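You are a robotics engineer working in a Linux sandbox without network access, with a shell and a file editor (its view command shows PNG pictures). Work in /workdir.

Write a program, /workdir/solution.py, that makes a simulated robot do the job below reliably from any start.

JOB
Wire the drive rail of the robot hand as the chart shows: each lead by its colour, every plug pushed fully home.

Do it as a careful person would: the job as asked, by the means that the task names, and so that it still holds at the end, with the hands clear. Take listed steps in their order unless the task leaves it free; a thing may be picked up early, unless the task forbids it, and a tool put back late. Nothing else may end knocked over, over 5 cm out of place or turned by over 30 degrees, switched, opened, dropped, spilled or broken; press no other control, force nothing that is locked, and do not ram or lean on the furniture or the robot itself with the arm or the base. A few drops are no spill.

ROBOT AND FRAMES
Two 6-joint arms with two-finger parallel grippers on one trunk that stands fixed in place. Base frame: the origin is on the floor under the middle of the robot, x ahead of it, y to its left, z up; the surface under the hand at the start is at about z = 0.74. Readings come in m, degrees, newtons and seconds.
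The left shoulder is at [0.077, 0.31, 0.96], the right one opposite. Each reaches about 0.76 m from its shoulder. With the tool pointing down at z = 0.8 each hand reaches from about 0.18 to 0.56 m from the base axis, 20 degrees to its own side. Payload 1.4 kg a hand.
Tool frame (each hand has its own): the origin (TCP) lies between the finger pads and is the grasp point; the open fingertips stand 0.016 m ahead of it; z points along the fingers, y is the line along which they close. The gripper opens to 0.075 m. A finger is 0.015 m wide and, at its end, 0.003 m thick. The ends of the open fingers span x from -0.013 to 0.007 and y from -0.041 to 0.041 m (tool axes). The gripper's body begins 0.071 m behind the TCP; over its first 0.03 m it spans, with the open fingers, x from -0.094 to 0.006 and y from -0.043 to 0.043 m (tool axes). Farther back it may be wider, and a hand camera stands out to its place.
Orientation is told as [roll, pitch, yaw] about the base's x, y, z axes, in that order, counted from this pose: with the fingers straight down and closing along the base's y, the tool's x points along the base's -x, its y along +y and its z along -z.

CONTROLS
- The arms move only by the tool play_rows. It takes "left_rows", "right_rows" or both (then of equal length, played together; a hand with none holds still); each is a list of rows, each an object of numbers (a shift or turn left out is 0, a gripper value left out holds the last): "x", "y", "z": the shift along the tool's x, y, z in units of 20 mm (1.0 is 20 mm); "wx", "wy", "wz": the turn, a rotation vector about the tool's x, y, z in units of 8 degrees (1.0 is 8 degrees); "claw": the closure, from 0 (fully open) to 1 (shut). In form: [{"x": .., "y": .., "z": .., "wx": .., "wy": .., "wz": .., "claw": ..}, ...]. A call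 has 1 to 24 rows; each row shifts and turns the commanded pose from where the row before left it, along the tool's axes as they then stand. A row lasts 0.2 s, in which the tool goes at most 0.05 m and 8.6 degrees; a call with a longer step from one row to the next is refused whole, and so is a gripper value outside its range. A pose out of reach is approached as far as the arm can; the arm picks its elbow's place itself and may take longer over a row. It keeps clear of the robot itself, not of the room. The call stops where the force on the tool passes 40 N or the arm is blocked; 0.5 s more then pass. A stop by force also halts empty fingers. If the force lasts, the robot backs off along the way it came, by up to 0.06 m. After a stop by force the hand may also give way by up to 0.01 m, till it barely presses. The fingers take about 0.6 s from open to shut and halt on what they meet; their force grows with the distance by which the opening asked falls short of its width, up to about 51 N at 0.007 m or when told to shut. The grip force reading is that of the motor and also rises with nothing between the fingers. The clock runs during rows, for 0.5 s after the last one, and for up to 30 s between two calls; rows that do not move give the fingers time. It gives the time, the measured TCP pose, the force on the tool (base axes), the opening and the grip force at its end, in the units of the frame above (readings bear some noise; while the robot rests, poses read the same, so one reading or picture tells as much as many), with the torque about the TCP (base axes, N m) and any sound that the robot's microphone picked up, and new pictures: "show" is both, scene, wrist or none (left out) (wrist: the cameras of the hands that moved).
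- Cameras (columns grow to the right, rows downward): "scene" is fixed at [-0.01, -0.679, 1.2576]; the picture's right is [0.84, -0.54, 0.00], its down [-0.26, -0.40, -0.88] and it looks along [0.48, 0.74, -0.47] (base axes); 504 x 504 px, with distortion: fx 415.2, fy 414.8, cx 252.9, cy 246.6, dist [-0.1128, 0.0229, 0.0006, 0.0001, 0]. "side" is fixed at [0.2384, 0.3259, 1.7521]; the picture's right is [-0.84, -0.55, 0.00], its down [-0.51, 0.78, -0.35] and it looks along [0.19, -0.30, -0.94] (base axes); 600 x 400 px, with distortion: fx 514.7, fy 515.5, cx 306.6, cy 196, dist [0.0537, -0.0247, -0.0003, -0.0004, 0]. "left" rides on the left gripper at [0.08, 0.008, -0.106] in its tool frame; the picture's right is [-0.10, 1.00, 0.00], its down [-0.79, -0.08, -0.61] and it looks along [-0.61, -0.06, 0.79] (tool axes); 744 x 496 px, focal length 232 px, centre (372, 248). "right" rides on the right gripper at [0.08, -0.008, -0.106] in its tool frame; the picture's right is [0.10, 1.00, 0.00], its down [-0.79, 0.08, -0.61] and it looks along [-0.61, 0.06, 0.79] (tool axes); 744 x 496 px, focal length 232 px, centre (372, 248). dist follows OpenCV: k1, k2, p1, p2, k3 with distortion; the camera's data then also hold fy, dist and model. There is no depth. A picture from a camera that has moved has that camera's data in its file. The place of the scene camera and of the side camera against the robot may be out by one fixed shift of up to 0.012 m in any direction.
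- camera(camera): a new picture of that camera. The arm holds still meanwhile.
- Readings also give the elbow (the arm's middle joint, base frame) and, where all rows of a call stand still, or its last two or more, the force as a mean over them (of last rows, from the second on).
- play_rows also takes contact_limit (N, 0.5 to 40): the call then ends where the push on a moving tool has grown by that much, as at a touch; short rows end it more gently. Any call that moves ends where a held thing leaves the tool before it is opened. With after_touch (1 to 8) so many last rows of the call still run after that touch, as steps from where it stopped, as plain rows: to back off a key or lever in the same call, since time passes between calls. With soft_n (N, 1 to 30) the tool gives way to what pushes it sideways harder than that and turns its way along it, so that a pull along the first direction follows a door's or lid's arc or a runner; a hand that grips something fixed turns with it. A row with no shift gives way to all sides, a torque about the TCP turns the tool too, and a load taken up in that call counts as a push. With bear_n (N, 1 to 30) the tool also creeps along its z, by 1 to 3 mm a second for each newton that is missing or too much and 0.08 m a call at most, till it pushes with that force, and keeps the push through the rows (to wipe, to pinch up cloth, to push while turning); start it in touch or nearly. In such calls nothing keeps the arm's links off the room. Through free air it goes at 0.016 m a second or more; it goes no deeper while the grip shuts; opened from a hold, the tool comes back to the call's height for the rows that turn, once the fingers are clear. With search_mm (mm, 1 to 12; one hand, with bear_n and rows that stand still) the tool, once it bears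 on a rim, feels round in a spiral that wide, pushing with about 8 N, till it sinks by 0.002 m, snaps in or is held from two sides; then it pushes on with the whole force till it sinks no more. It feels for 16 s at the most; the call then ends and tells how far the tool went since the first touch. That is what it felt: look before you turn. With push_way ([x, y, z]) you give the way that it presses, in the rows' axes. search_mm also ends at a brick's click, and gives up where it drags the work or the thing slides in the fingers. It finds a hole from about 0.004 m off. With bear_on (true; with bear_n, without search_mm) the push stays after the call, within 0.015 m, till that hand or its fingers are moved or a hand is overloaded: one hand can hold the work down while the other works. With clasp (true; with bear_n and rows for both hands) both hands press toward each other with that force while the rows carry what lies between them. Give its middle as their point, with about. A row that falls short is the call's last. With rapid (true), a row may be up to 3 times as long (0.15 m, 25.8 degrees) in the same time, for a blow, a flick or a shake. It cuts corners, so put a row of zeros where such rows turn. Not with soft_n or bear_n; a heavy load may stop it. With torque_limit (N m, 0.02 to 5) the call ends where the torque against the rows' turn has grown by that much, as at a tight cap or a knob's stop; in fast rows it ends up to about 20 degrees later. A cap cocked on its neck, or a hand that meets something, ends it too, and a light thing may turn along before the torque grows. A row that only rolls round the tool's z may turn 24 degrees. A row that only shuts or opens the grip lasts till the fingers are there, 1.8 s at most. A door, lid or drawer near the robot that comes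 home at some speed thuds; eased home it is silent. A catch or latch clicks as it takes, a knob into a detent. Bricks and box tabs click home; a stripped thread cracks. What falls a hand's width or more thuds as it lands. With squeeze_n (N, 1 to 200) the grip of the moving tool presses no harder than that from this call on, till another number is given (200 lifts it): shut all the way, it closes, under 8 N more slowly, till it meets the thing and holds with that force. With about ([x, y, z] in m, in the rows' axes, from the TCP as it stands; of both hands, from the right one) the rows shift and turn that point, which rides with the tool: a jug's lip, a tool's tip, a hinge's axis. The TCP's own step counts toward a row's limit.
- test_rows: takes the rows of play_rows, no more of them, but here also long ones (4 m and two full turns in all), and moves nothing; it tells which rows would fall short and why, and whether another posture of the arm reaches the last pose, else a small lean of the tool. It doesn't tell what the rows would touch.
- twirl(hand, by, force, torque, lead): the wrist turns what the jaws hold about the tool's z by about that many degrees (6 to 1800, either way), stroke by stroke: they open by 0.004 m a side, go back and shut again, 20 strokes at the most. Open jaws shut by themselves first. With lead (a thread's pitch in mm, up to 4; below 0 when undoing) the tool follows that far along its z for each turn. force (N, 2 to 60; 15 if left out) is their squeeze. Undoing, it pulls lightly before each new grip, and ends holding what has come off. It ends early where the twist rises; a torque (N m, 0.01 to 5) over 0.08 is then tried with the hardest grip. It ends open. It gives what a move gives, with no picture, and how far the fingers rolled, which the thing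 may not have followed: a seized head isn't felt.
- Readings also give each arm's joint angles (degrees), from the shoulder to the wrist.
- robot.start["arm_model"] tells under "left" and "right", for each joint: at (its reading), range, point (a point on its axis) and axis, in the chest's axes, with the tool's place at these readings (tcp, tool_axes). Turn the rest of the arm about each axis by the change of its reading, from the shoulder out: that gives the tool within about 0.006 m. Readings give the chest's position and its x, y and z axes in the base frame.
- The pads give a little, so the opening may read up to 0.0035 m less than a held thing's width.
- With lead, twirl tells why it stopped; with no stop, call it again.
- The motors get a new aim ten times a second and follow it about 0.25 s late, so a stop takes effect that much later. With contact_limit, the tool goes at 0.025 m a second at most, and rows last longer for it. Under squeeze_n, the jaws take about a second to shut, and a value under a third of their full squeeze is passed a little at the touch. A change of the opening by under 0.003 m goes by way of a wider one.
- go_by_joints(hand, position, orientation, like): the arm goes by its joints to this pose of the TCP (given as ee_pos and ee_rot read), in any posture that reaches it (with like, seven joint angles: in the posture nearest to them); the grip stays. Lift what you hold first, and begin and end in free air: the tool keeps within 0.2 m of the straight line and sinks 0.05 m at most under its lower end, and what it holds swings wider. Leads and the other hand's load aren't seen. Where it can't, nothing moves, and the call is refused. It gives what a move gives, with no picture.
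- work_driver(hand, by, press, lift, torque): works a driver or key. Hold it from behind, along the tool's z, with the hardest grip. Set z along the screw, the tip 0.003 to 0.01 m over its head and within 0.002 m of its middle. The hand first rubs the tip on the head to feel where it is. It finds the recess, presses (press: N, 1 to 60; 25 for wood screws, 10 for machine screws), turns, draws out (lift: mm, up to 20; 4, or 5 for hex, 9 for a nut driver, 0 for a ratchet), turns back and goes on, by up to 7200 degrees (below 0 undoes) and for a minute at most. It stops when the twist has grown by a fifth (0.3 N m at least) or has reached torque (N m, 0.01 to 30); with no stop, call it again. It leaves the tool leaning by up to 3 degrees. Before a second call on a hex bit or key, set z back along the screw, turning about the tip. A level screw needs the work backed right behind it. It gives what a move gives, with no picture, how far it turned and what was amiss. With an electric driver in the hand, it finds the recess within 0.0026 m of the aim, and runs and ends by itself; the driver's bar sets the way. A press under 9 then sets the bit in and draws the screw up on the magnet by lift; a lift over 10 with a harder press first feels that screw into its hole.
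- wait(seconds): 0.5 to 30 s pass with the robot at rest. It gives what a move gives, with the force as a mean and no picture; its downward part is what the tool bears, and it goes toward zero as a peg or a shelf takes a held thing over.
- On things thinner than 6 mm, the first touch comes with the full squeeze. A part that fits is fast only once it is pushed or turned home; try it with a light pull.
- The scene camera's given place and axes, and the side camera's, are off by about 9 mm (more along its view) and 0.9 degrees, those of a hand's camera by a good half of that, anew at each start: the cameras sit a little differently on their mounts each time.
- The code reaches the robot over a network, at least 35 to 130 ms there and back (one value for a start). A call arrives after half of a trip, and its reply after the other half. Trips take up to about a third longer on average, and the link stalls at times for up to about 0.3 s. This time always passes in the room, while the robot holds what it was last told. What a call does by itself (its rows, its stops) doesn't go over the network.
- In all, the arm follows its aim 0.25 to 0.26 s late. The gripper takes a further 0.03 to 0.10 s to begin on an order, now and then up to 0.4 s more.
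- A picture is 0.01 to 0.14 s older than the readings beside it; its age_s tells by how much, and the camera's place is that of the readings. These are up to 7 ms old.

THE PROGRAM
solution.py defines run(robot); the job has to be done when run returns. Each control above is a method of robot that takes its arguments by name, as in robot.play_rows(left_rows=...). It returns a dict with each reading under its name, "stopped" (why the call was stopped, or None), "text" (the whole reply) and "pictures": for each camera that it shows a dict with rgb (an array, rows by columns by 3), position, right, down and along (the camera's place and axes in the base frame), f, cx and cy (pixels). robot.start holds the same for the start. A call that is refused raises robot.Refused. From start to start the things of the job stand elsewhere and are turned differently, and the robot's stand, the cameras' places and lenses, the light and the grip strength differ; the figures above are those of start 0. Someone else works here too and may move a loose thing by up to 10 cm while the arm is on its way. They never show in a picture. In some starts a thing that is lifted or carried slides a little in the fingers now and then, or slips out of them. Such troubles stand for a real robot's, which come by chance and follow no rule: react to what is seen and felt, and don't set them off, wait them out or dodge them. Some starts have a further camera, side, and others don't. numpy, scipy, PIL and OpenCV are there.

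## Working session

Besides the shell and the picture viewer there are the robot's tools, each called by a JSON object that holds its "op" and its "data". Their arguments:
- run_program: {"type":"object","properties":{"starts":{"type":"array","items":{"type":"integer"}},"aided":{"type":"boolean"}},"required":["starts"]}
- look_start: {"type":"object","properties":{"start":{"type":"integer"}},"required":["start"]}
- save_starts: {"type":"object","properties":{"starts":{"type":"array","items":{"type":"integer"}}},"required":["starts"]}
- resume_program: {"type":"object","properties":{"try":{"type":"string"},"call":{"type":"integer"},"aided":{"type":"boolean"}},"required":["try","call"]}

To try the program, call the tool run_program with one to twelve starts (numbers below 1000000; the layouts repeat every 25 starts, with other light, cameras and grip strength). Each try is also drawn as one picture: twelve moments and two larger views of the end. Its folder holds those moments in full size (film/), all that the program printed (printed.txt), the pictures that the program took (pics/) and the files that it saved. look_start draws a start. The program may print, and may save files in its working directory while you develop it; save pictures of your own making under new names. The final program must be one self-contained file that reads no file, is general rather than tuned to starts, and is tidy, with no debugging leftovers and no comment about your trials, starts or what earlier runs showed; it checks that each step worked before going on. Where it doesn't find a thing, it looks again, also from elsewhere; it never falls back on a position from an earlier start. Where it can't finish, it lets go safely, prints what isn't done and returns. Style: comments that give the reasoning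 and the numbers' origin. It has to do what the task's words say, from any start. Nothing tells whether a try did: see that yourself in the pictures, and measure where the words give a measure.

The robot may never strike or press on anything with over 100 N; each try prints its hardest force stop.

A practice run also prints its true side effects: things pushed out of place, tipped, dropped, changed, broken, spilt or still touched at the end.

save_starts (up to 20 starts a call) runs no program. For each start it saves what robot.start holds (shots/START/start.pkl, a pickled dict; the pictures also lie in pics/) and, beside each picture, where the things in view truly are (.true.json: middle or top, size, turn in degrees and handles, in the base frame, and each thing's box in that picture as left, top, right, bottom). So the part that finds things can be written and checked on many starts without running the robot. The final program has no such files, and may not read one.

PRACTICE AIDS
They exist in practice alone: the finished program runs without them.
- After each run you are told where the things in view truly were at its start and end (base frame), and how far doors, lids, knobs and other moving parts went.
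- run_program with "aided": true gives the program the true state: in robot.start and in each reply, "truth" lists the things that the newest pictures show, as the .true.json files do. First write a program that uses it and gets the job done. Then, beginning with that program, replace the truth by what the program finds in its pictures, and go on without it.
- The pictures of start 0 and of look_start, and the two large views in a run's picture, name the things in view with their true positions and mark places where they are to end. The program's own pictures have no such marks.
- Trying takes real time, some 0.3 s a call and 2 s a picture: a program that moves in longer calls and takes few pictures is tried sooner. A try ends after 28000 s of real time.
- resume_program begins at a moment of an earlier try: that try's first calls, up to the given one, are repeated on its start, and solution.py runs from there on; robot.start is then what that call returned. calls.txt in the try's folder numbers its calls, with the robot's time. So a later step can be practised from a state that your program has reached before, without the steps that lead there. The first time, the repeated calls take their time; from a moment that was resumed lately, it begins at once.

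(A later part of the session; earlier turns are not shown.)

View /workdir/v/a.png

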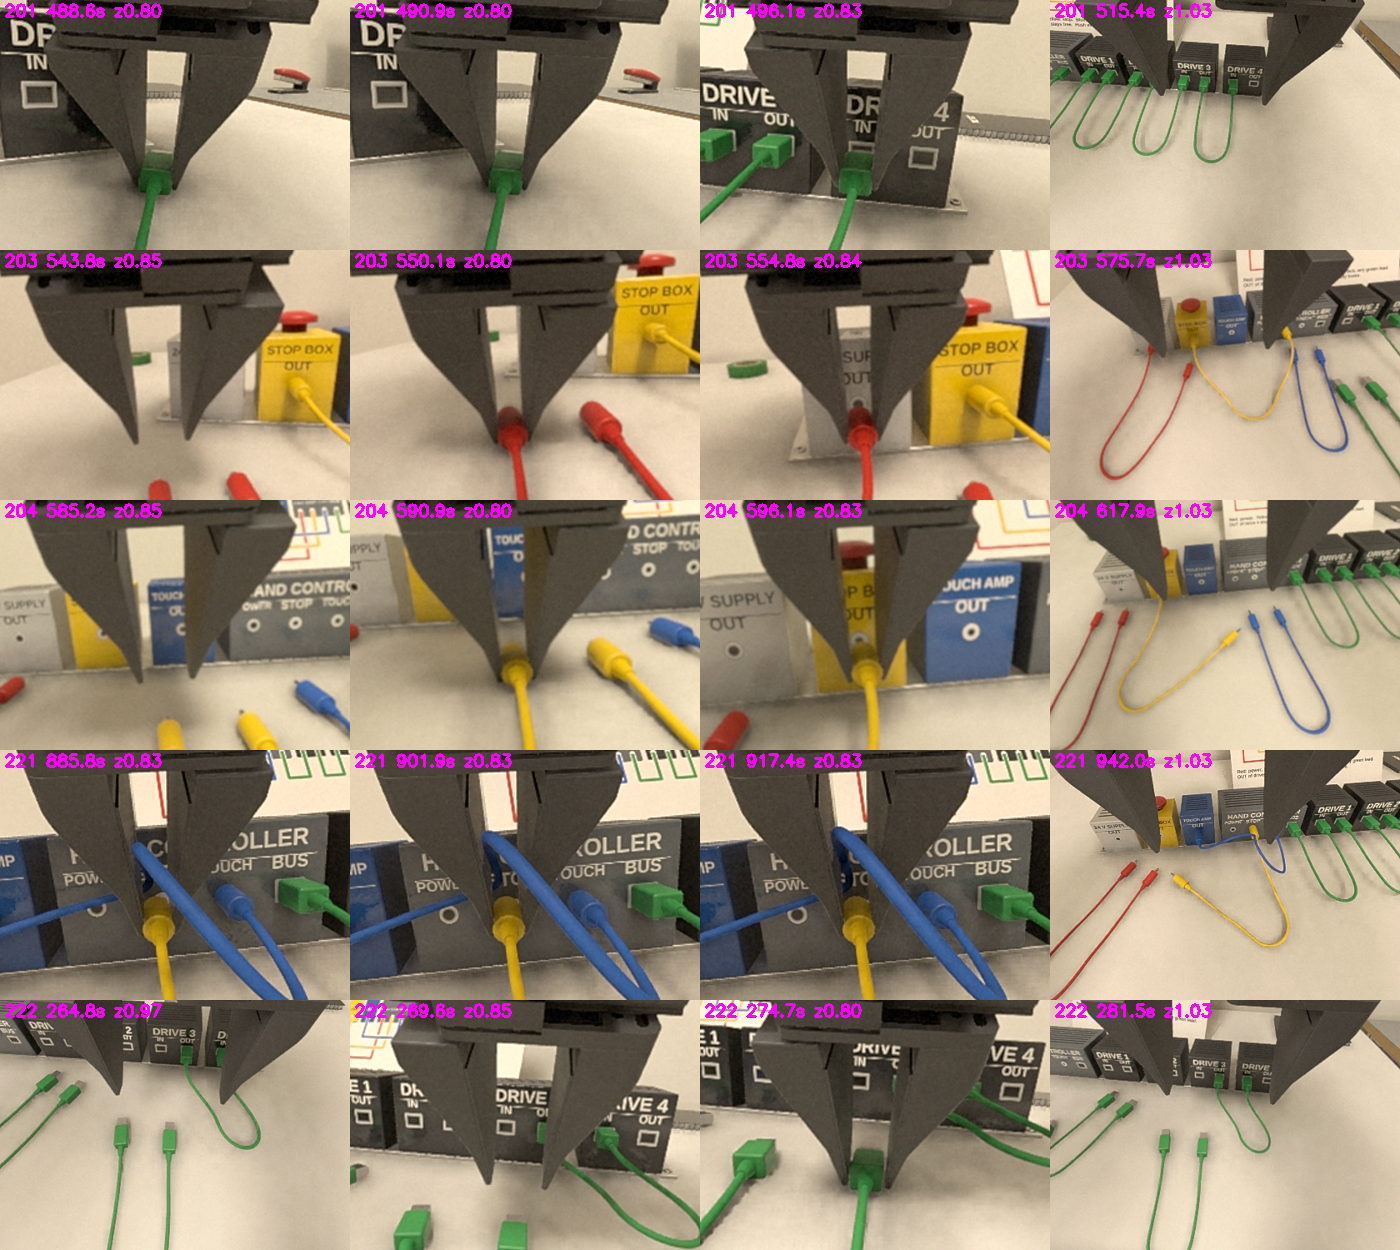

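{"op": "run_program", "data": {"starts": [207,209,210,212,213,216,219,223]}}

```text
start 207: the program ran to its end; ended at 838 s after 516 calls; force stops 0; side effects: none; picture: runs/028_start207/film.png
truly, at the start (base frame, m): red lead middle [0.291, 0.351, 0.743]; red plug middle [0.404, 0.365, 0.747], turned -87.0 degrees; red plug middle [0.389, 0.329, 0.747], turned -87.0 degrees; yellow lead middle [0.349, 0.259, 0.743]; yellow plug middle [0.452, 0.263, 0.747], turned -97.0 degrees; yellow plug middle [0.443, 0.216, 0.747], turned -103.0 degrees; blue lead middle [0.363, 0.143, 0.743]; blue plug middle [0.466, 0.145, 0.747], turned -97.0 degrees; blue plug middle [0.448, 0.106, 0.747], turned -98.0 degrees; green lead middle [0.387, 0.05, 0.743]; green plug middle [0.472, 0.044, 0.747], turned -109.0 degrees; green plug middle [0.461, -0.003, 0.747], turned -112.0 degrees; green lead middle [0.364, -0.051, 0.743]; green plug middle [0.452, -0.062, 0.747], turned -113.0 degrees; green plug middle [0.433, -0.106, 0.747], turned -113.0 degrees; green lead middle [0.374, -0.242, 0.743]
truly, at the end (base frame, m): red lead middle [0.442, 0.276, 0.763]; red plug middle [0.532, 0.385, 0.78], turned -89.0 degrees; red plug middle [0.532, 0.169, 0.78], turned -91.0 degrees; yellow lead middle [0.446, 0.222, 0.76]; yellow plug middle [0.534, 0.307, 0.78], turned -90.0 degrees; yellow plug middle [0.534, 0.131, 0.78], turned -90.0 degrees; blue lead middle [0.444, 0.164, 0.767]; blue plug middle [0.534, 0.234, 0.78], turned -90.0 degrees; blue plug middle [0.534, 0.093, 0.78], turned -91.0 degrees; green lead middle [0.449, 0.027, 0.77]; green plug middle [0.533, 0.055, 0.78], turned -90.0 degrees; green plug middle [0.533, -0.002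, 0.78], turned -90.0 degrees; green lead middle [0.449, -0.069, 0.771]; green plug middle [0.533, -0.042, 0.78], turned -90.0 degrees; green plug middle [0.533, -0.096, 0.78], turned -90.0 degrees; green lead middle [0.449, -0.163, 0.769]

start 209: the program ran to its end; ended at 867 s after 599 calls; force stops 0; side effects: none; picture: runs/028_start209/film.png
truly, at the start (base frame, m): red lead middle [0.26, 0.19, 0.744]; red plug middle [0.341, 0.263, 0.747], turned -61.0 degrees; red plug middle [0.365, 0.221, 0.747], turned -62.0 degrees; yellow lead middle [0.338, 0.173, 0.743]; yellow plug middle [0.441, 0.176, 0.747], turned -102.0 degrees; yellow plug middle [0.431, 0.129, 0.747], turned -101.0 degrees; blue lead middle [0.328, 0.081, 0.743]; blue plug middle [0.426, 0.091, 0.747], turned -99.0 degrees; blue plug middle [0.419, 0.043, 0.747], turned -99.0 degrees; green lead middle [0.286, -0.064, 0.743]; green plug middle [0.374, -0.058, 0.747], turned -102.0 degrees; green plug middle [0.364, -0.105, 0.747], turned -102.0 degrees; green lead middle [0.324, -0.194, 0.743]; green plug middle [0.407, -0.18, 0.747], turned -89.0 degrees; green plug middle [0.408, -0.228, 0.747], turned -89.0 degrees; green lead middle [0.239, -0.274, 0.744]
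truly, at the end (base frame, m): red lead middle [0.393, 0.177, 0.762]; red plug middle [0.482, 0.285, 0.78], turned -90.0 degrees; red plug middle [0.482, 0.069, 0.78], turned -90.0 degrees; yellow lead middle [0.395, 0.118, 0.762]; yellow plug middle [0.484, 0.207, 0.78], turned -89.0 degrees; yellow plug middle [0.484, 0.031, 0.78], turned -90.0 degrees; blue lead middle [0.398, 0.06, 0.76]; blue plug middle [0.484, 0.134, 0.78], turned -89.0 degrees; blue plug middle [0.484, -0.007, 0.78], turned -90.0 degrees; green lead middle [0.399, -0.074, 0.77]; green plug middle [0.483, -0.045, 0.78], turned -90.0 degrees; green plug middle [0.483, -0.102, 0.78], turned -90.0 degrees; green lead middle [0.4, -0.158, 0.771]; green plug middle [0.483, -0.142, 0.78], turned -90.0 degrees; green plug middle [0.483, -0.196, 0.781], turned -90.0 degrees; green lead middle [0.399, -0.263, 0.771]

start 210: the program ran to its end; ended at 1057 s after 684 calls; force stops 0; side effects: none; picture: runs/028_start210/film.png
truly, at the start (base frame, m): red lead middle [0.277, 0.375, 0.742]; red plug middle [0.386, 0.379, 0.747], turned -100.0 degrees; red plug middle [0.376, 0.331, 0.747], turned -102.0 degrees; yellow lead middle [0.377, 0.314, 0.743]; yellow plug middle [0.481, 0.316, 0.747], turned -102.0 degrees; yellow plug middle [0.471, 0.269, 0.747], turned -102.0 degrees; blue lead middle [0.391, 0.094, 0.743]; blue plug middle [0.492, 0.109, 0.747], turned -95.0 degrees; blue plug middle [0.481, 0.061, 0.747], turned -92.0 degrees; green lead middle [0.331, 0.106, 0.745]; green plug middle [0.413, 0.138, 0.747], turned -85.0 degrees; green plug middle [0.419, 0.09, 0.747], turned -85.0 degrees; green lead middle [0.408, -0.099, 0.743]; green plug middle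 [0.464, -0.031, 0.747], turned -55.0 degrees; green plug middle [0.491, -0.07, 0.747], turned -55.0 degrees; green lead middle [0.342, -0.167, 0.743]
truly, at the end (base frame, m): red lead middle [0.442, 0.277, 0.763]; red plug middle [0.532, 0.385, 0.78], turned -89.0 degrees; red plug middle [0.532, 0.169, 0.78], turned -91.0 degrees; yellow lead middle [0.447, 0.22, 0.76]; yellow plug middle [0.534, 0.307, 0.78], turned -89.0 degrees; yellow plug middle [0.534, 0.131, 0.78], turned -90.0 degrees; blue lead middle [0.444, 0.164, 0.767]; blue plug middle [0.534, 0.234, 0.78], turned -90.0 degrees; blue plug middle [0.534, 0.093, 0.78], turned -90.0 degrees; green lead middle [0.451, 0.023, 0.763]; green plug middle [0.533, 0.055, 0.78], turned -89.0 degrees; green plug middle [0.533, -0.002, 0.78], turned -90.0 degrees; green lead middle [0.449, -0.069, 0.77]; green plug middle [0.533, -0.042, 0.78], turned -90.0 degrees; green plug middle [0.533, -0.096, 0.78], turned -90.0 degrees; green lead middle [0.449, -0.163, 0.771]

start 212: the program ran to its end; ended at 1177 s after 809 calls; force stops 1, the hardest at 40 N; side effects: none; picture: runs/028_start212/film.png
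truly, at the start (base frame, m): red lead middle [0.381, 0.311, 0.743]; red plug middle [0.486, 0.282, 0.747], turned -118.0 degrees; red plug middle [0.463, 0.24, 0.747], turned -118.0 degrees; yellow lead middle [0.371, 0.113, 0.744]; yellow plug middle [0.443, 0.189, 0.747], turned -56.0 degrees; yellow plug middle [0.465, 0.152, 0.747], turned -55.0 degrees; blue lead middle [0.341, 0.046, 0.744]; blue plug middle [0.436, 0.058, 0.747], turned -98.0 degrees; blue plug middle [0.437, 0.012, 0.747], turned -95.0 degrees; green lead middle [0.408, -0.053, 0.743]; green plug middle [0.497, -0.054, 0.747], turned -106.0 degrees; green plug middle [0.483, -0.1, 0.747], turned -106.0 degrees; green lead middle [0.308, -0.181, 0.746]; green plug middle [0.389, -0.138, 0.747], turned -75.0 degrees; green plug middle [0.389, -0.177, 0.747], turned -70.0 degrees; green lead middle [0.331, -0.239, 0.745]
truly, at the end (base frame, m): red lead middle [0.442, 0.177, 0.765]; red plug middle [0.532, 0.285, 0.78], turned -90.0 degrees; red plug middle [0.532, 0.069, 0.78], turned -91.0 degrees; yellow lead middle [0.465, 0.119, 0.769]; yellow plug middle [0.534, 0.207, 0.78], turned 90.0 degrees; yellow plug middle [0.534, 0.031, 0.78], turned 89.0 degrees; blue lead middle [0.446, 0.066, 0.76]; blue plug middle [0.534, 0.134, 0.78], turned -90.0 degrees; blue plug middle [0.534, -0.007, 0.78], turned -90.0 degrees; green lead middle [0.449, -0.074, 0.771]; green plug middle [0.533, -0.045, 0.78], turned -90.0 degrees; green plug middle [0.533, -0.102, 0.78], turned -90.0 degrees; green lead middle [0.449, -0.173, 0.771]; green plug middle [0.533, -0.142, 0.78], turned -90.0 degrees; green plug middle [0.533, -0.196, 0.781], turned -89.0 degrees; green lead middle [0.45, -0.261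, 0.765]

start 213: the program ran to its end; ended at 950 s after 640 calls; force stops 0; side effects: none; picture: runs/028_start213/film.png
truly, at the start (base frame, m): red lead middle [0.289, 0.21, 0.745]; red plug middle [0.341, 0.303, 0.747], turned 156.0 degrees; red plug middle [0.37, 0.268, 0.748], turned 115.0 degrees; yellow lead middle [0.315, 0.242, 0.745]; yellow plug middle [0.415, 0.214, 0.747], turned -120.0 degrees; yellow plug middle [0.391, 0.173, 0.747], turned -118.0 degrees; blue lead middle [0.354, 0.099, 0.743]; blue plug middle [0.451, 0.113, 0.747], turned -96.0 degrees; blue plug middle [0.446, 0.065, 0.747], turned -96.0 degrees; green lead middle [0.274, 0.024, 0.743]; green plug middle [0.362, 0.026, 0.747], turned -105.0 degrees; green plug middle [0.35, -0.02, 0.747], turned -105.0 degrees; green lead middle [0.309, -0.139, 0.743]; green plug middle [0.393, -0.113, 0.747], turned -89.0 degrees; green plug middle [0.394, -0.161, 0.747], turned -88.0 degrees; green lead middle [0.287, -0.221, 0.743]
truly, at the end (base frame, m): red lead middle [0.399, 0.228, 0.774]; red plug middle [0.481, 0.335, 0.781], turned 92.0 degrees; red plug middle [0.482, 0.119, 0.78], turned 90.0 degrees; yellow lead middle [0.394, 0.168, 0.762]; yellow plug middle [0.484, 0.257, 0.78], turned -90.0 degrees; yellow plug middle [0.484, 0.081, 0.78], turned -90.0 degrees; blue lead middle [0.395, 0.113, 0.763]; blue plug middle [0.484, 0.184, 0.78], turned -90.0 degrees; blue plug middle [0.484, 0.043, 0.78], turned -90.0 degrees; green lead middle [0.399, -0.023, 0.77]; green plug middle [0.483, 0.005, 0.78], turned -90.0 degrees; green plug middle [0.483, -0.052, 0.78], turned -90.0 degrees; green lead middle [0.399, -0.119, 0.77]; green plug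 middle [0.484, -0.092, 0.78], turned -90.0 degrees; green plug middle [0.483, -0.146, 0.781], turned -90.0 degrees; green lead middle [0.399, -0.213, 0.771]

start 216: the program ran to its end; ended at 878 s after 557 calls; force stops 0; side effects: none; picture: runs/028_start216/film.png
truly, at the start (base frame, m): red lead middle [0.381, 0.412, 0.743]; red plug middle [0.487, 0.439, 0.747], turned -89.0 degrees; red plug middle [0.488, 0.391, 0.747], turned -89.0 degrees; yellow lead middle [0.326, 0.316, 0.743]; yellow plug middle [0.43, 0.326, 0.747], turned -98.0 degrees; yellow plug middle [0.423, 0.279, 0.747], turned -98.0 degrees; blue lead middle [0.383, 0.146, 0.743]; blue plug middle [0.445, 0.219, 0.747], turned -60.0 degrees; blue plug middle [0.481, 0.18, 0.747], turned -58.0 degrees; green lead middle [0.382, 0.117, 0.747]; green plug middle [0.468, 0.083, 0.747], turned -126.0 degrees; green plug middle [0.436, 0.053, 0.747], turned -119.0 degrees; green lead middle [0.408, -0.029, 0.743]; green plug middle [0.496, -0.016, 0.747], turned -98.0 degrees; green plug middle [0.489, -0.064, 0.747], turned -98.0 degrees; green lead middle [0.364, -0.146, 0.743]
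truly, at the end (base frame, m): red lead middle [0.442, 0.328, 0.763]; red plug middle [0.531, 0.435, 0.78], turned -90.0 degrees; red plug middle [0.531, 0.219, 0.78], turned -91.0 degrees; yellow lead middle [0.445, 0.269, 0.761]; yellow plug middle [0.534, 0.357, 0.78], turned -90.0 degrees; yellow plug middle [0.534, 0.181, 0.78], turned -90.0 degrees; blue lead middle [0.446, 0.213, 0.762]; blue plug middle [0.534, 0.284, 0.78], turned -90.0 degrees; blue plug middle [0.534, 0.143, 0.78], turned -90.0 degrees; green lead middle [0.449, 0.077, 0.77]; green plug middle [0.533, 0.106, 0.78], turned -91.0 degrees; green plug middle [0.533, 0.048, 0.78], turned -90.0 degrees; green lead middle [0.449, -0.019, 0.77]; green plug middle [0.533, 0.008, 0.78], turned -90.0 degrees; green plug middle [0.533, -0.046, 0.781], turned -90.0 degrees; green lead middle [0.449, -0.113, 0.771]

start 219: the program ran to its end; ended at 930 s after 573 calls; force stops 0; side effects: none; picture: runs/028_start219/film.png
truly, at the start (base frame, m): red lead middle [0.278, 0.206, 0.743]; red plug middle [0.371, 0.266, 0.748], turned -69.0 degrees; red plug middle [0.385, 0.22, 0.747], turned -66.0 degrees; yellow lead middle [0.368, 0.22, 0.743]; yellow plug middle [0.471, 0.218, 0.747], turned -104.0 degrees; yellow plug middle [0.46, 0.172, 0.747], turned -104.0 degrees; blue lead middle [0.401, -0.044, 0.744]; blue plug middle [0.477, 0.026, 0.747], turned -59.0 degrees; blue plug middle [0.489, -0.016, 0.747], turned -56.0 degrees; green lead middle [0.396, -0.106, 0.745]; green plug middle [0.475, -0.077, 0.747], turned -88.0 degrees; green plug middle [0.486, -0.116, 0.747], turned -83.0 degrees; green lead middle [0.344, -0.197, 0.743]; green plug middle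 [0.416, -0.145, 0.747], turned -70.0 degrees; green plug middle [0.432, -0.19, 0.747], turned -70.0 degrees; green lead middle [0.308, -0.309, 0.743]
truly, at the end (base frame, m): red lead middle [0.443, 0.177, 0.762]; red plug middle [0.532, 0.285, 0.78], turned -90.0 degrees; red plug middle [0.532, 0.069, 0.78], turned -90.0 degrees; yellow lead middle [0.445, 0.118, 0.762]; yellow plug middle [0.534, 0.207, 0.78], turned -90.0 degrees; yellow plug middle [0.534, 0.031, 0.78], turned -90.0 degrees; blue lead middle [0.448, 0.051, 0.762]; blue plug middle [0.534, 0.134, 0.78], turned -89.0 degrees; blue plug middle [0.534, -0.007, 0.78], turned -90.0 degrees; green lead middle [0.457, -0.048, 0.771]; green plug middle [0.533, -0.045, 0.78], turned -90.0 degrees; green plug middle [0.533, -0.102, 0.78], turned -91.0 degrees; green lead middle [0.449, -0.169, 0.771]; green plug middle [0.533, -0.142, 0.78], turned -90.0 degrees; green plug middle [0.533, -0.196, 0.781], turned -90.0 degrees; green lead middle [0.449, -0.263, 0.772]

start 223: the program ran to its end; ended at 968 s after 750 calls; force stops 0; side effects: none; picture: runs/028_start223/film.png
truly, at the start (base frame, m): red lead middle [0.299, 0.268, 0.743]; red plug middle [0.407, 0.26, 0.747], turned -107.0 degrees; red plug middle [0.393, 0.214, 0.747], turned -107.0 degrees; yellow lead middle [0.301, 0.106, 0.743]; yellow plug middle [0.405, 0.112, 0.747], turned -100.0 degrees; yellow plug middle [0.397, 0.065, 0.747], turned -100.0 degrees; blue lead middle [0.334, -0.088, 0.744]; blue plug middle [0.42, -0.039, 0.747], turned -75.0 degrees; blue plug middle [0.432, -0.086, 0.747], turned -75.0 degrees; green lead middle [0.282, -0.133, 0.743]; green plug middle [0.361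, -0.093, 0.747], turned -78.0 degrees; green plug middle [0.37, -0.14, 0.747], turned -79.0 degrees; green lead middle [0.275, -0.23, 0.743]; green plug middle [0.362, -0.214, 0.747], turned -95.0 degrees; green plug middle [0.357, -0.261, 0.747], turned -95.0 degrees; green lead middle [0.259, -0.368, 0.743]
truly, at the end (base frame, m): red lead middle [0.392, 0.127, 0.763]; red plug middle [0.482, 0.235, 0.78], turned -90.0 degrees; red plug middle [0.482, 0.019, 0.78], turned -90.0 degrees; yellow lead middle [0.395, 0.07, 0.762]; yellow plug middle [0.484, 0.157, 0.78], turned -90.0 degrees; yellow plug middle [0.484, -0.019, 0.78], turned -91.0 degrees; blue lead middle [0.394, 0.014, 0.766]; blue plug middle [0.484, 0.084, 0.78], turned -90.0 degrees; blue plug middle [0.484, -0.057, 0.78], turned -90.0 degrees; green lead middle [0.399, -0.124, 0.77]; green plug middle [0.483, -0.095, 0.78], turned -90.0 degrees; green plug middle [0.483, -0.152, 0.78], turned -90.0 degrees; green lead middle [0.399, -0.219, 0.771]; green plug middle [0.483, -0.192, 0.78], turned -90.0 degrees; green plug middle [0.483, -0.246, 0.781], turned -90.0 degrees; green lead middle [0.399, -0.313, 0.771]
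```

```bash
cd /workdir && md5sum solution.py final.py && wc -c runs/028_start*/printed.txt; timeout 540 python endcheck.py 28 207 209 210 212 213 216 219 223
```

```text
45fab6650428971bae826907d1e9d4a6  solution.py
45fab6650428971bae826907d1e9d4a6  final.py
0 runs/028_start207/printed.txt
0 runs/028_start209/printed.txt
0 runs/028_start210/printed.txt
0 runs/028_start212/printed.txt
0 runs/028_start213/printed.txt
0 runs/028_start216/printed.txt
0 runs/028_start219/printed.txt
0 runs/028_start223/printed.txt
0 total
028_start207 -0.0 -0.9 -0.6 -0.8 -0.5 -1.3 0.0 -0.5 -0.0 -0.4 -0.5 -0.6 -0.6 -0.5
028_start209 0.1 -0.7 -0.4 -0.3 -0.2 -0.4 -0.1 0.0 -0.0 -0.1 -0.1 -0.2 -0.1 -0.1
028_start210 99.0?0.00 -0.8?0.44 -0.8?0.40 -0.5 -0.2 -0.5 -0.4 -0.5 -0.3 -0.2 -0.2 -0.4 -0.2 -0.3
028_start212 -0.1 -0.3 -0.3 -0.6 -0.2 -0.4 -0.1 -0.3 0.4 0.1 0.0 0.2 0.0 0.2
028_start213 0.0 -0.6 -0.6 -0.6 -0.4 -0.4 -0.3 -0.4 -0.1 -0.2 -0.2 -0.2 -0.1 0.0
028_start216 0.0 -0.7 -0.2 -0.4 -0.2 -0.4 0.1 -0.1 0.1 -0.3 -0.5 -0.7 -0.4 -0.6
028_start219 -0.0 -0.4 -0.2 -0.7 -0.5 -0.4 -0.1 -0.2 0.1 -0.2 -0.1 -0.5 -0.1 -0.2
028_start223 -0.0 -0.4 -0.4 -0.2 -0.2 0.0 -0.1 -0.2 -0.0 -0.2 -0.1 -0.4 -0.1 -0.3
```

View /workdir/v/a.png

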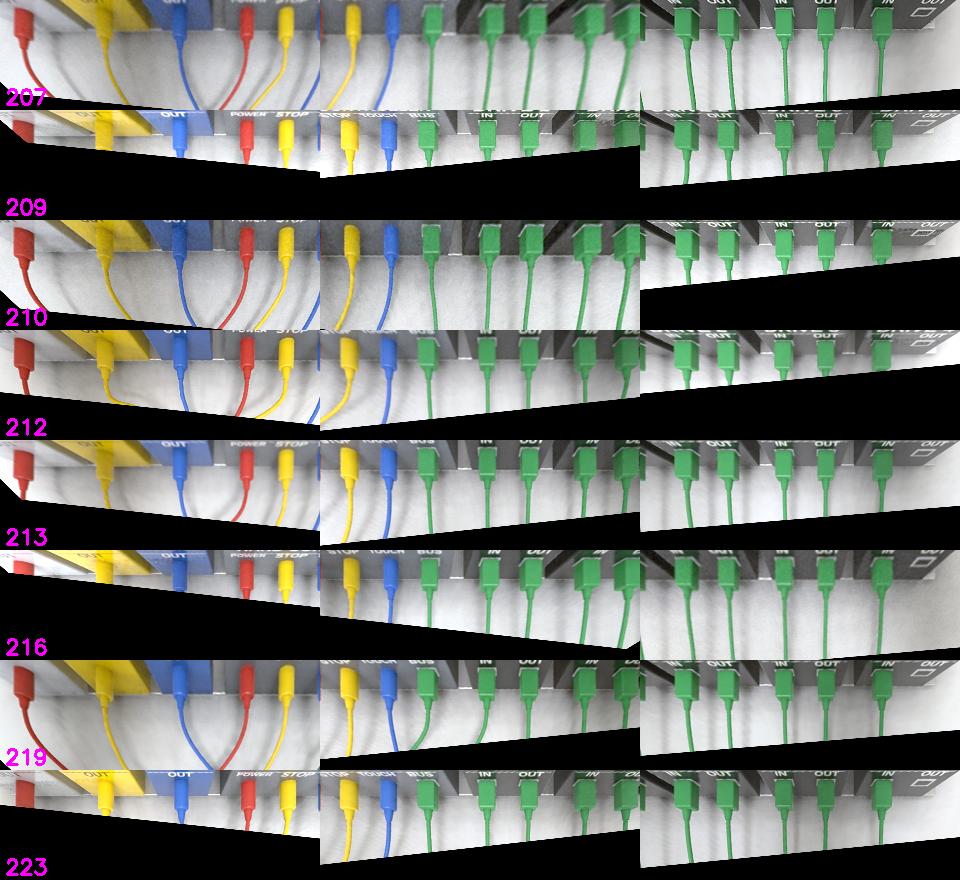

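```bash
cd /workdir && cat endcheck.py; ls runs/028_start210; ls runs/028_start210/pics | tail -20; cat m69.py
```

```text
# endcheck.py run start...: plug gaps from a run's last wrist pictures, and a sheet of them -> v/a.png
import sys,glob,json
from multiprocessing import Pool
from PIL import Image
from final import *
WHITE={}
def load(f):
    p=json.load(open(f)); p['rgb']=np.array(Image.open(f[:-5]+'.png').convert('RGB'))
    return View(p,WHITE.get('left' in f,(1,1,1)))
def one(d):
    fs=[f for f in sorted(glob.glob(d+'/pics/*.json'),key=lambda f:int(f.split('/')[-1].split('_')[0])) if 'left' in f or 'right' in f]
    offs=[]; WHITE.clear(); new={}
    for f in fs[2:8]:
        v=load(f); v.pose,n=search_rail(v)
        if n>=25: offs.append(v.pose.t-v.read.t); new['left' in f]=table_white(v)
    WHITE.update(new)
    off=np.median(offs,0); views=[]
    for f in fs[::-1][:9]:
        v=load(f); g=v.read.moved(off)
        if abs(g.t[2]-220)>25: break
        v.pose,v.agree=max((follow_rail(v,g.moved((0,0,0),(a,b,0)),(10,4),(9,6,6,2)) for a in (-3,0,3) for b in (-5,-2.5,0,2.5,5)),key=lambda x:x[1])
        if v.agree>=10: views.append(v)
    out=[]
    for u in sorted(SOCKETS):
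        p,s=max((fit_seated(v,u) for v in views if abs(v.pose.t[1]+u)<160),key=lambda x:x[1],default=(Pose(t=(-99,0,0)),0))
        out.append(f'{-p.t[0]:.1f}'+('' if s>.45 else f'?{s:.2f}'))
    tiles=[]
    for u in (130,380,590):
        v=min(views,key=lambda v:abs(v.pose.t[1]+u)); x,y=np.mgrid[15:-95:-1,-u+160:-u-160:-1]
        im=sample(v.rgb,v.project(np.stack([x,y,0*x+35],-1)))
        tiles.append(np.clip((im/np.percentile(im,95))**.75*235,0,255).astype(np.uint8)[...,::-1])
    im=np.ascontiguousarray(np.hstack(tiles)); cv2.putText(im,d.split('start')[1],(5,104),0,.7,(255,0,255),2)
    return d[5:]+' '+' '.join(out),im
if __name__=='__main__':
    R=list(map(one,[f'runs/{int(sys.argv[1]):03d}_start{s}' for s in sys.argv[2:]]))
    print('\n'.join(r[0] for r in R)); cv2.imwrite('v/a.png',np.vstack([r[1] for r in R]))
calls.txt
film
film.png
pics
printed.txt
solution.py
671_left.json
671_left.png
687_left.json
687_left.png
691_left.json
691_left.png
697_left.json
697_left.png
704_left.json
704_left.png
710_left.json
710_left.png
723_left.json
723_left.png
726_left.json
726_left.png
729_left.json
729_left.png
733_right.json
733_right.png
import sys,glob,json,cv2,numpy as np
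# the wrist pictures around each stopped move (a go_by_joints after the first two)
rows=[]
for d in sys.argv[1:]:
    calls=[l.split() for l in open(d+'/calls.txt') if l[0].isdigit() or l.strip()[:1].isdigit()]
    fs=[f for f in sorted(glob.glob(d+'/pics/*.png'),key=lambda f:int(f.split('/')[-1].split('_')[0])) if 'left' in f or 'right' in f]
    cams=[i for i,c in enumerate(calls) if c[3]=='camera']; fs=fs[-len(cams):]
    for i in [i for i,c in enumerate(calls) if c[3]=='go_by_joints'][2:]:
        k=sum(j<i for j in cams); ims=[]
        print(d[5:],' '.join(f'{c[1]}{c[3][0]}' for c in calls[cams[k-2]:i+1]))
        for n in (k-3,k-2,k-1,k):
            p=json.load(open(fs[n][:-4]+'.json')); im=cv2.imread(fs[n])[::-1,::-1]
            im=im[130:330,240:520] if p['position'][2]<.94 else im[160:460,170:590]
            im=cv2.resize(np.clip((im/np.percentile(im,97))**.8*235,0,255).astype(np.uint8),(350,250),interpolation=cv2.INTER_CUBIC)
            cv2.putText(im,f"{d[-3:]} {calls[cams[n]][1]}s z{p['position'][2]:.2f}",(4,16),0,.55,(255,0,255),2); ims.append(im)
        rows.append(np.hstack(ims))
cv2.imwrite('v/a.png',np.vstack(rows))
```

```bash
cd /workdir && python m69.py runs/028_start* ; python - <<'E'
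import cv2
print(cv2.imread('/workdir/v/a.png').shape)
E
```

```text
028_start212 323.2c 324.3p 325.3p 326.0p 329.0p 330.4p 333.9p 335.3p 335.3c 336.4p 337.4p 338.1p 341.3p 342.6p 344.0p 345.3p 346.5p 347.9p 351.9p 352.8p 354.8p 356.1p 357.5p 358.9p 361.3p 364.3p 366.7p 367.6p 368.8p 369.8p 371.3p 371.4t 372.1g
028_start216 659.8c 661.7p 664.1p 665.4p 665.5c 666.7p 667.7p 668.6p 671.8p 673.4p 674.8p 676.2p 678.1p 679.1p 680.1p 681.8p 681.9t 682.7g
028_start223 411.9c 413.7p 415.0p 417.2p 418.4p 419.3p 420.9p 421.9t 422.0t 422.1t 422.2t 422.3t 422.4t 422.5t 422.6t 422.7t 422.8t 422.9t 423.0t 423.1t 423.2t 423.3t 423.4t 423.5t 423.6t 423.7t 423.8t 423.8t 423.9t 424.0t 424.1t 424.2t 424.3t 424.4t 424.5t 424.6t 424.7t 424.8t 424.9t 425.0t 425.1t 425.2t 425.3t 425.4t 425.5t 425.6t 425.7t 425.8t 425.9t 426.0t 428.9p 429.0c 429.9t 430.7g
(750, 1400, 3)
```

View /workdir/v/a.png

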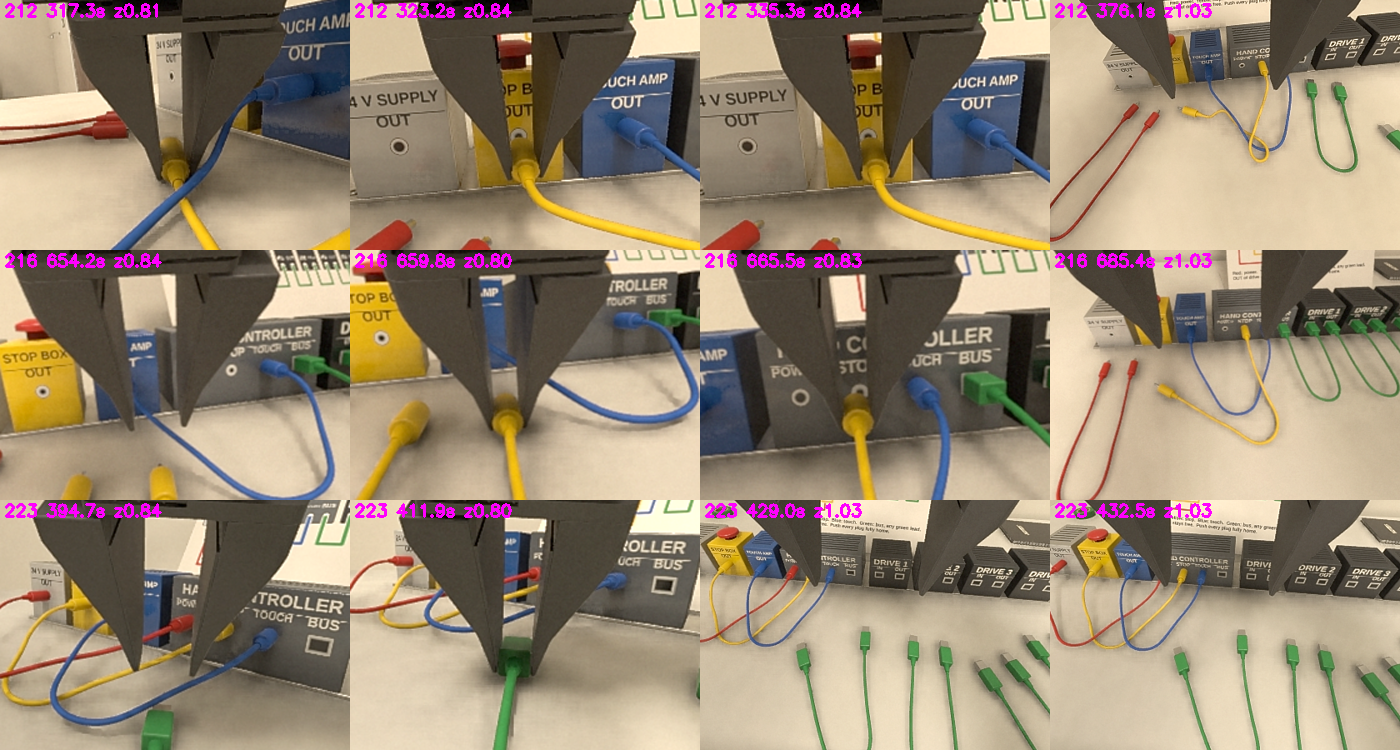

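```bash
cd /workdir && for d in runs/026_start* runs/027_start* runs/028_start*; do md5sum $d/solution.py | cut -c1-8; done | sort | uniq -c; grep -nE "open\(|pickle|imwrite|imread|truth|\.json|start [0-9]|trial" solution.py; grep -n "print(" solution.py; python -m py_compile solution.py && echo ok; sed -n 1,40p solution.py
```

```text
     25 45fab665
1763:                print(f"Not done: the {colour} plug isn't in {names[u]}.")
1765:                print(f"Not done: the {colour} plug isn't fully home in {names[u]}.")
1772:        print("Not done: the rail wasn't found, so no lead is wired.")
1778:        print(f"Stopped early: {trouble}")
ok
"""Wires the drive rail of the robot hand: seven leads, fourteen plugs, as the chart beside the rail shows.

A socket takes a plug from about 1 mm off, but the arms' readings are off by several mm and degrees. So all
is measured with the hand cameras against the print on the rail's front:

1. Both hands look at the rail from several places. That finds it and gives each arm's errors.
2. Views from above show the loose plugs and their cords, and which lead is best wired next.
3. A plug is gripped with the fingers leaning ahead, carried over the cords and pushed in till its latch snaps.
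   One that lies under a cord or out of reach is first drawn out or turned round.
4. Last, each plug's gap to its module is measured, and what stands out is pushed again.

Lengths are in mm and angles in degrees. The rail's frame has its origin on the table under the supply's
socket, x into the rail's front, y to the left and z up; u = -y is the distance along the rail.
Sizes and colours of the rail, the plugs and the fingers were measured in the hand cameras' pictures.
"""
from collections import Counter

import cv2
import numpy as np
from scipy.spatial.transform import Rotation

# The chart: each lead's colour and the u of its two sockets. Supply, stop box and touch amplifier go to the
# controller's POWER, STOP and TOUCH; the bus runs from its BUS to drive 1 and on from each OUT to the next IN.
LEADS = [("red", 0, 216), ("yellow", 78, 254), ("blue", 151, 292),
         ("green", 330, 387), ("green", 427, 481), ("green", 521, 575), ("green", 615, 669)]
SOCKETS = {u: colour for colour, *sockets in LEADS for u in sockets}
# Hue, half the width of its range, and saturation of each lead, with the table taken as white.
HUES = {"red": (0, 20, 0.72), "yellow": (44, 16, 0.82), "green": (128, 32, 0.54), "blue": (224, 18, 0.68)}
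TABLE_Z = 740       # in the base frame, as the task gives it


# ---------------------------------------------------------------- poses and pictures

class Pose:
    """A rigid placement: the columns of R are its axes, t is its origin."""

    def __init__(self, R=None, t=(0, 0, 0)):
        self.R = np.eye(3) if R is None else np.array(R, float)
        self.t = np.array(t, float)
```

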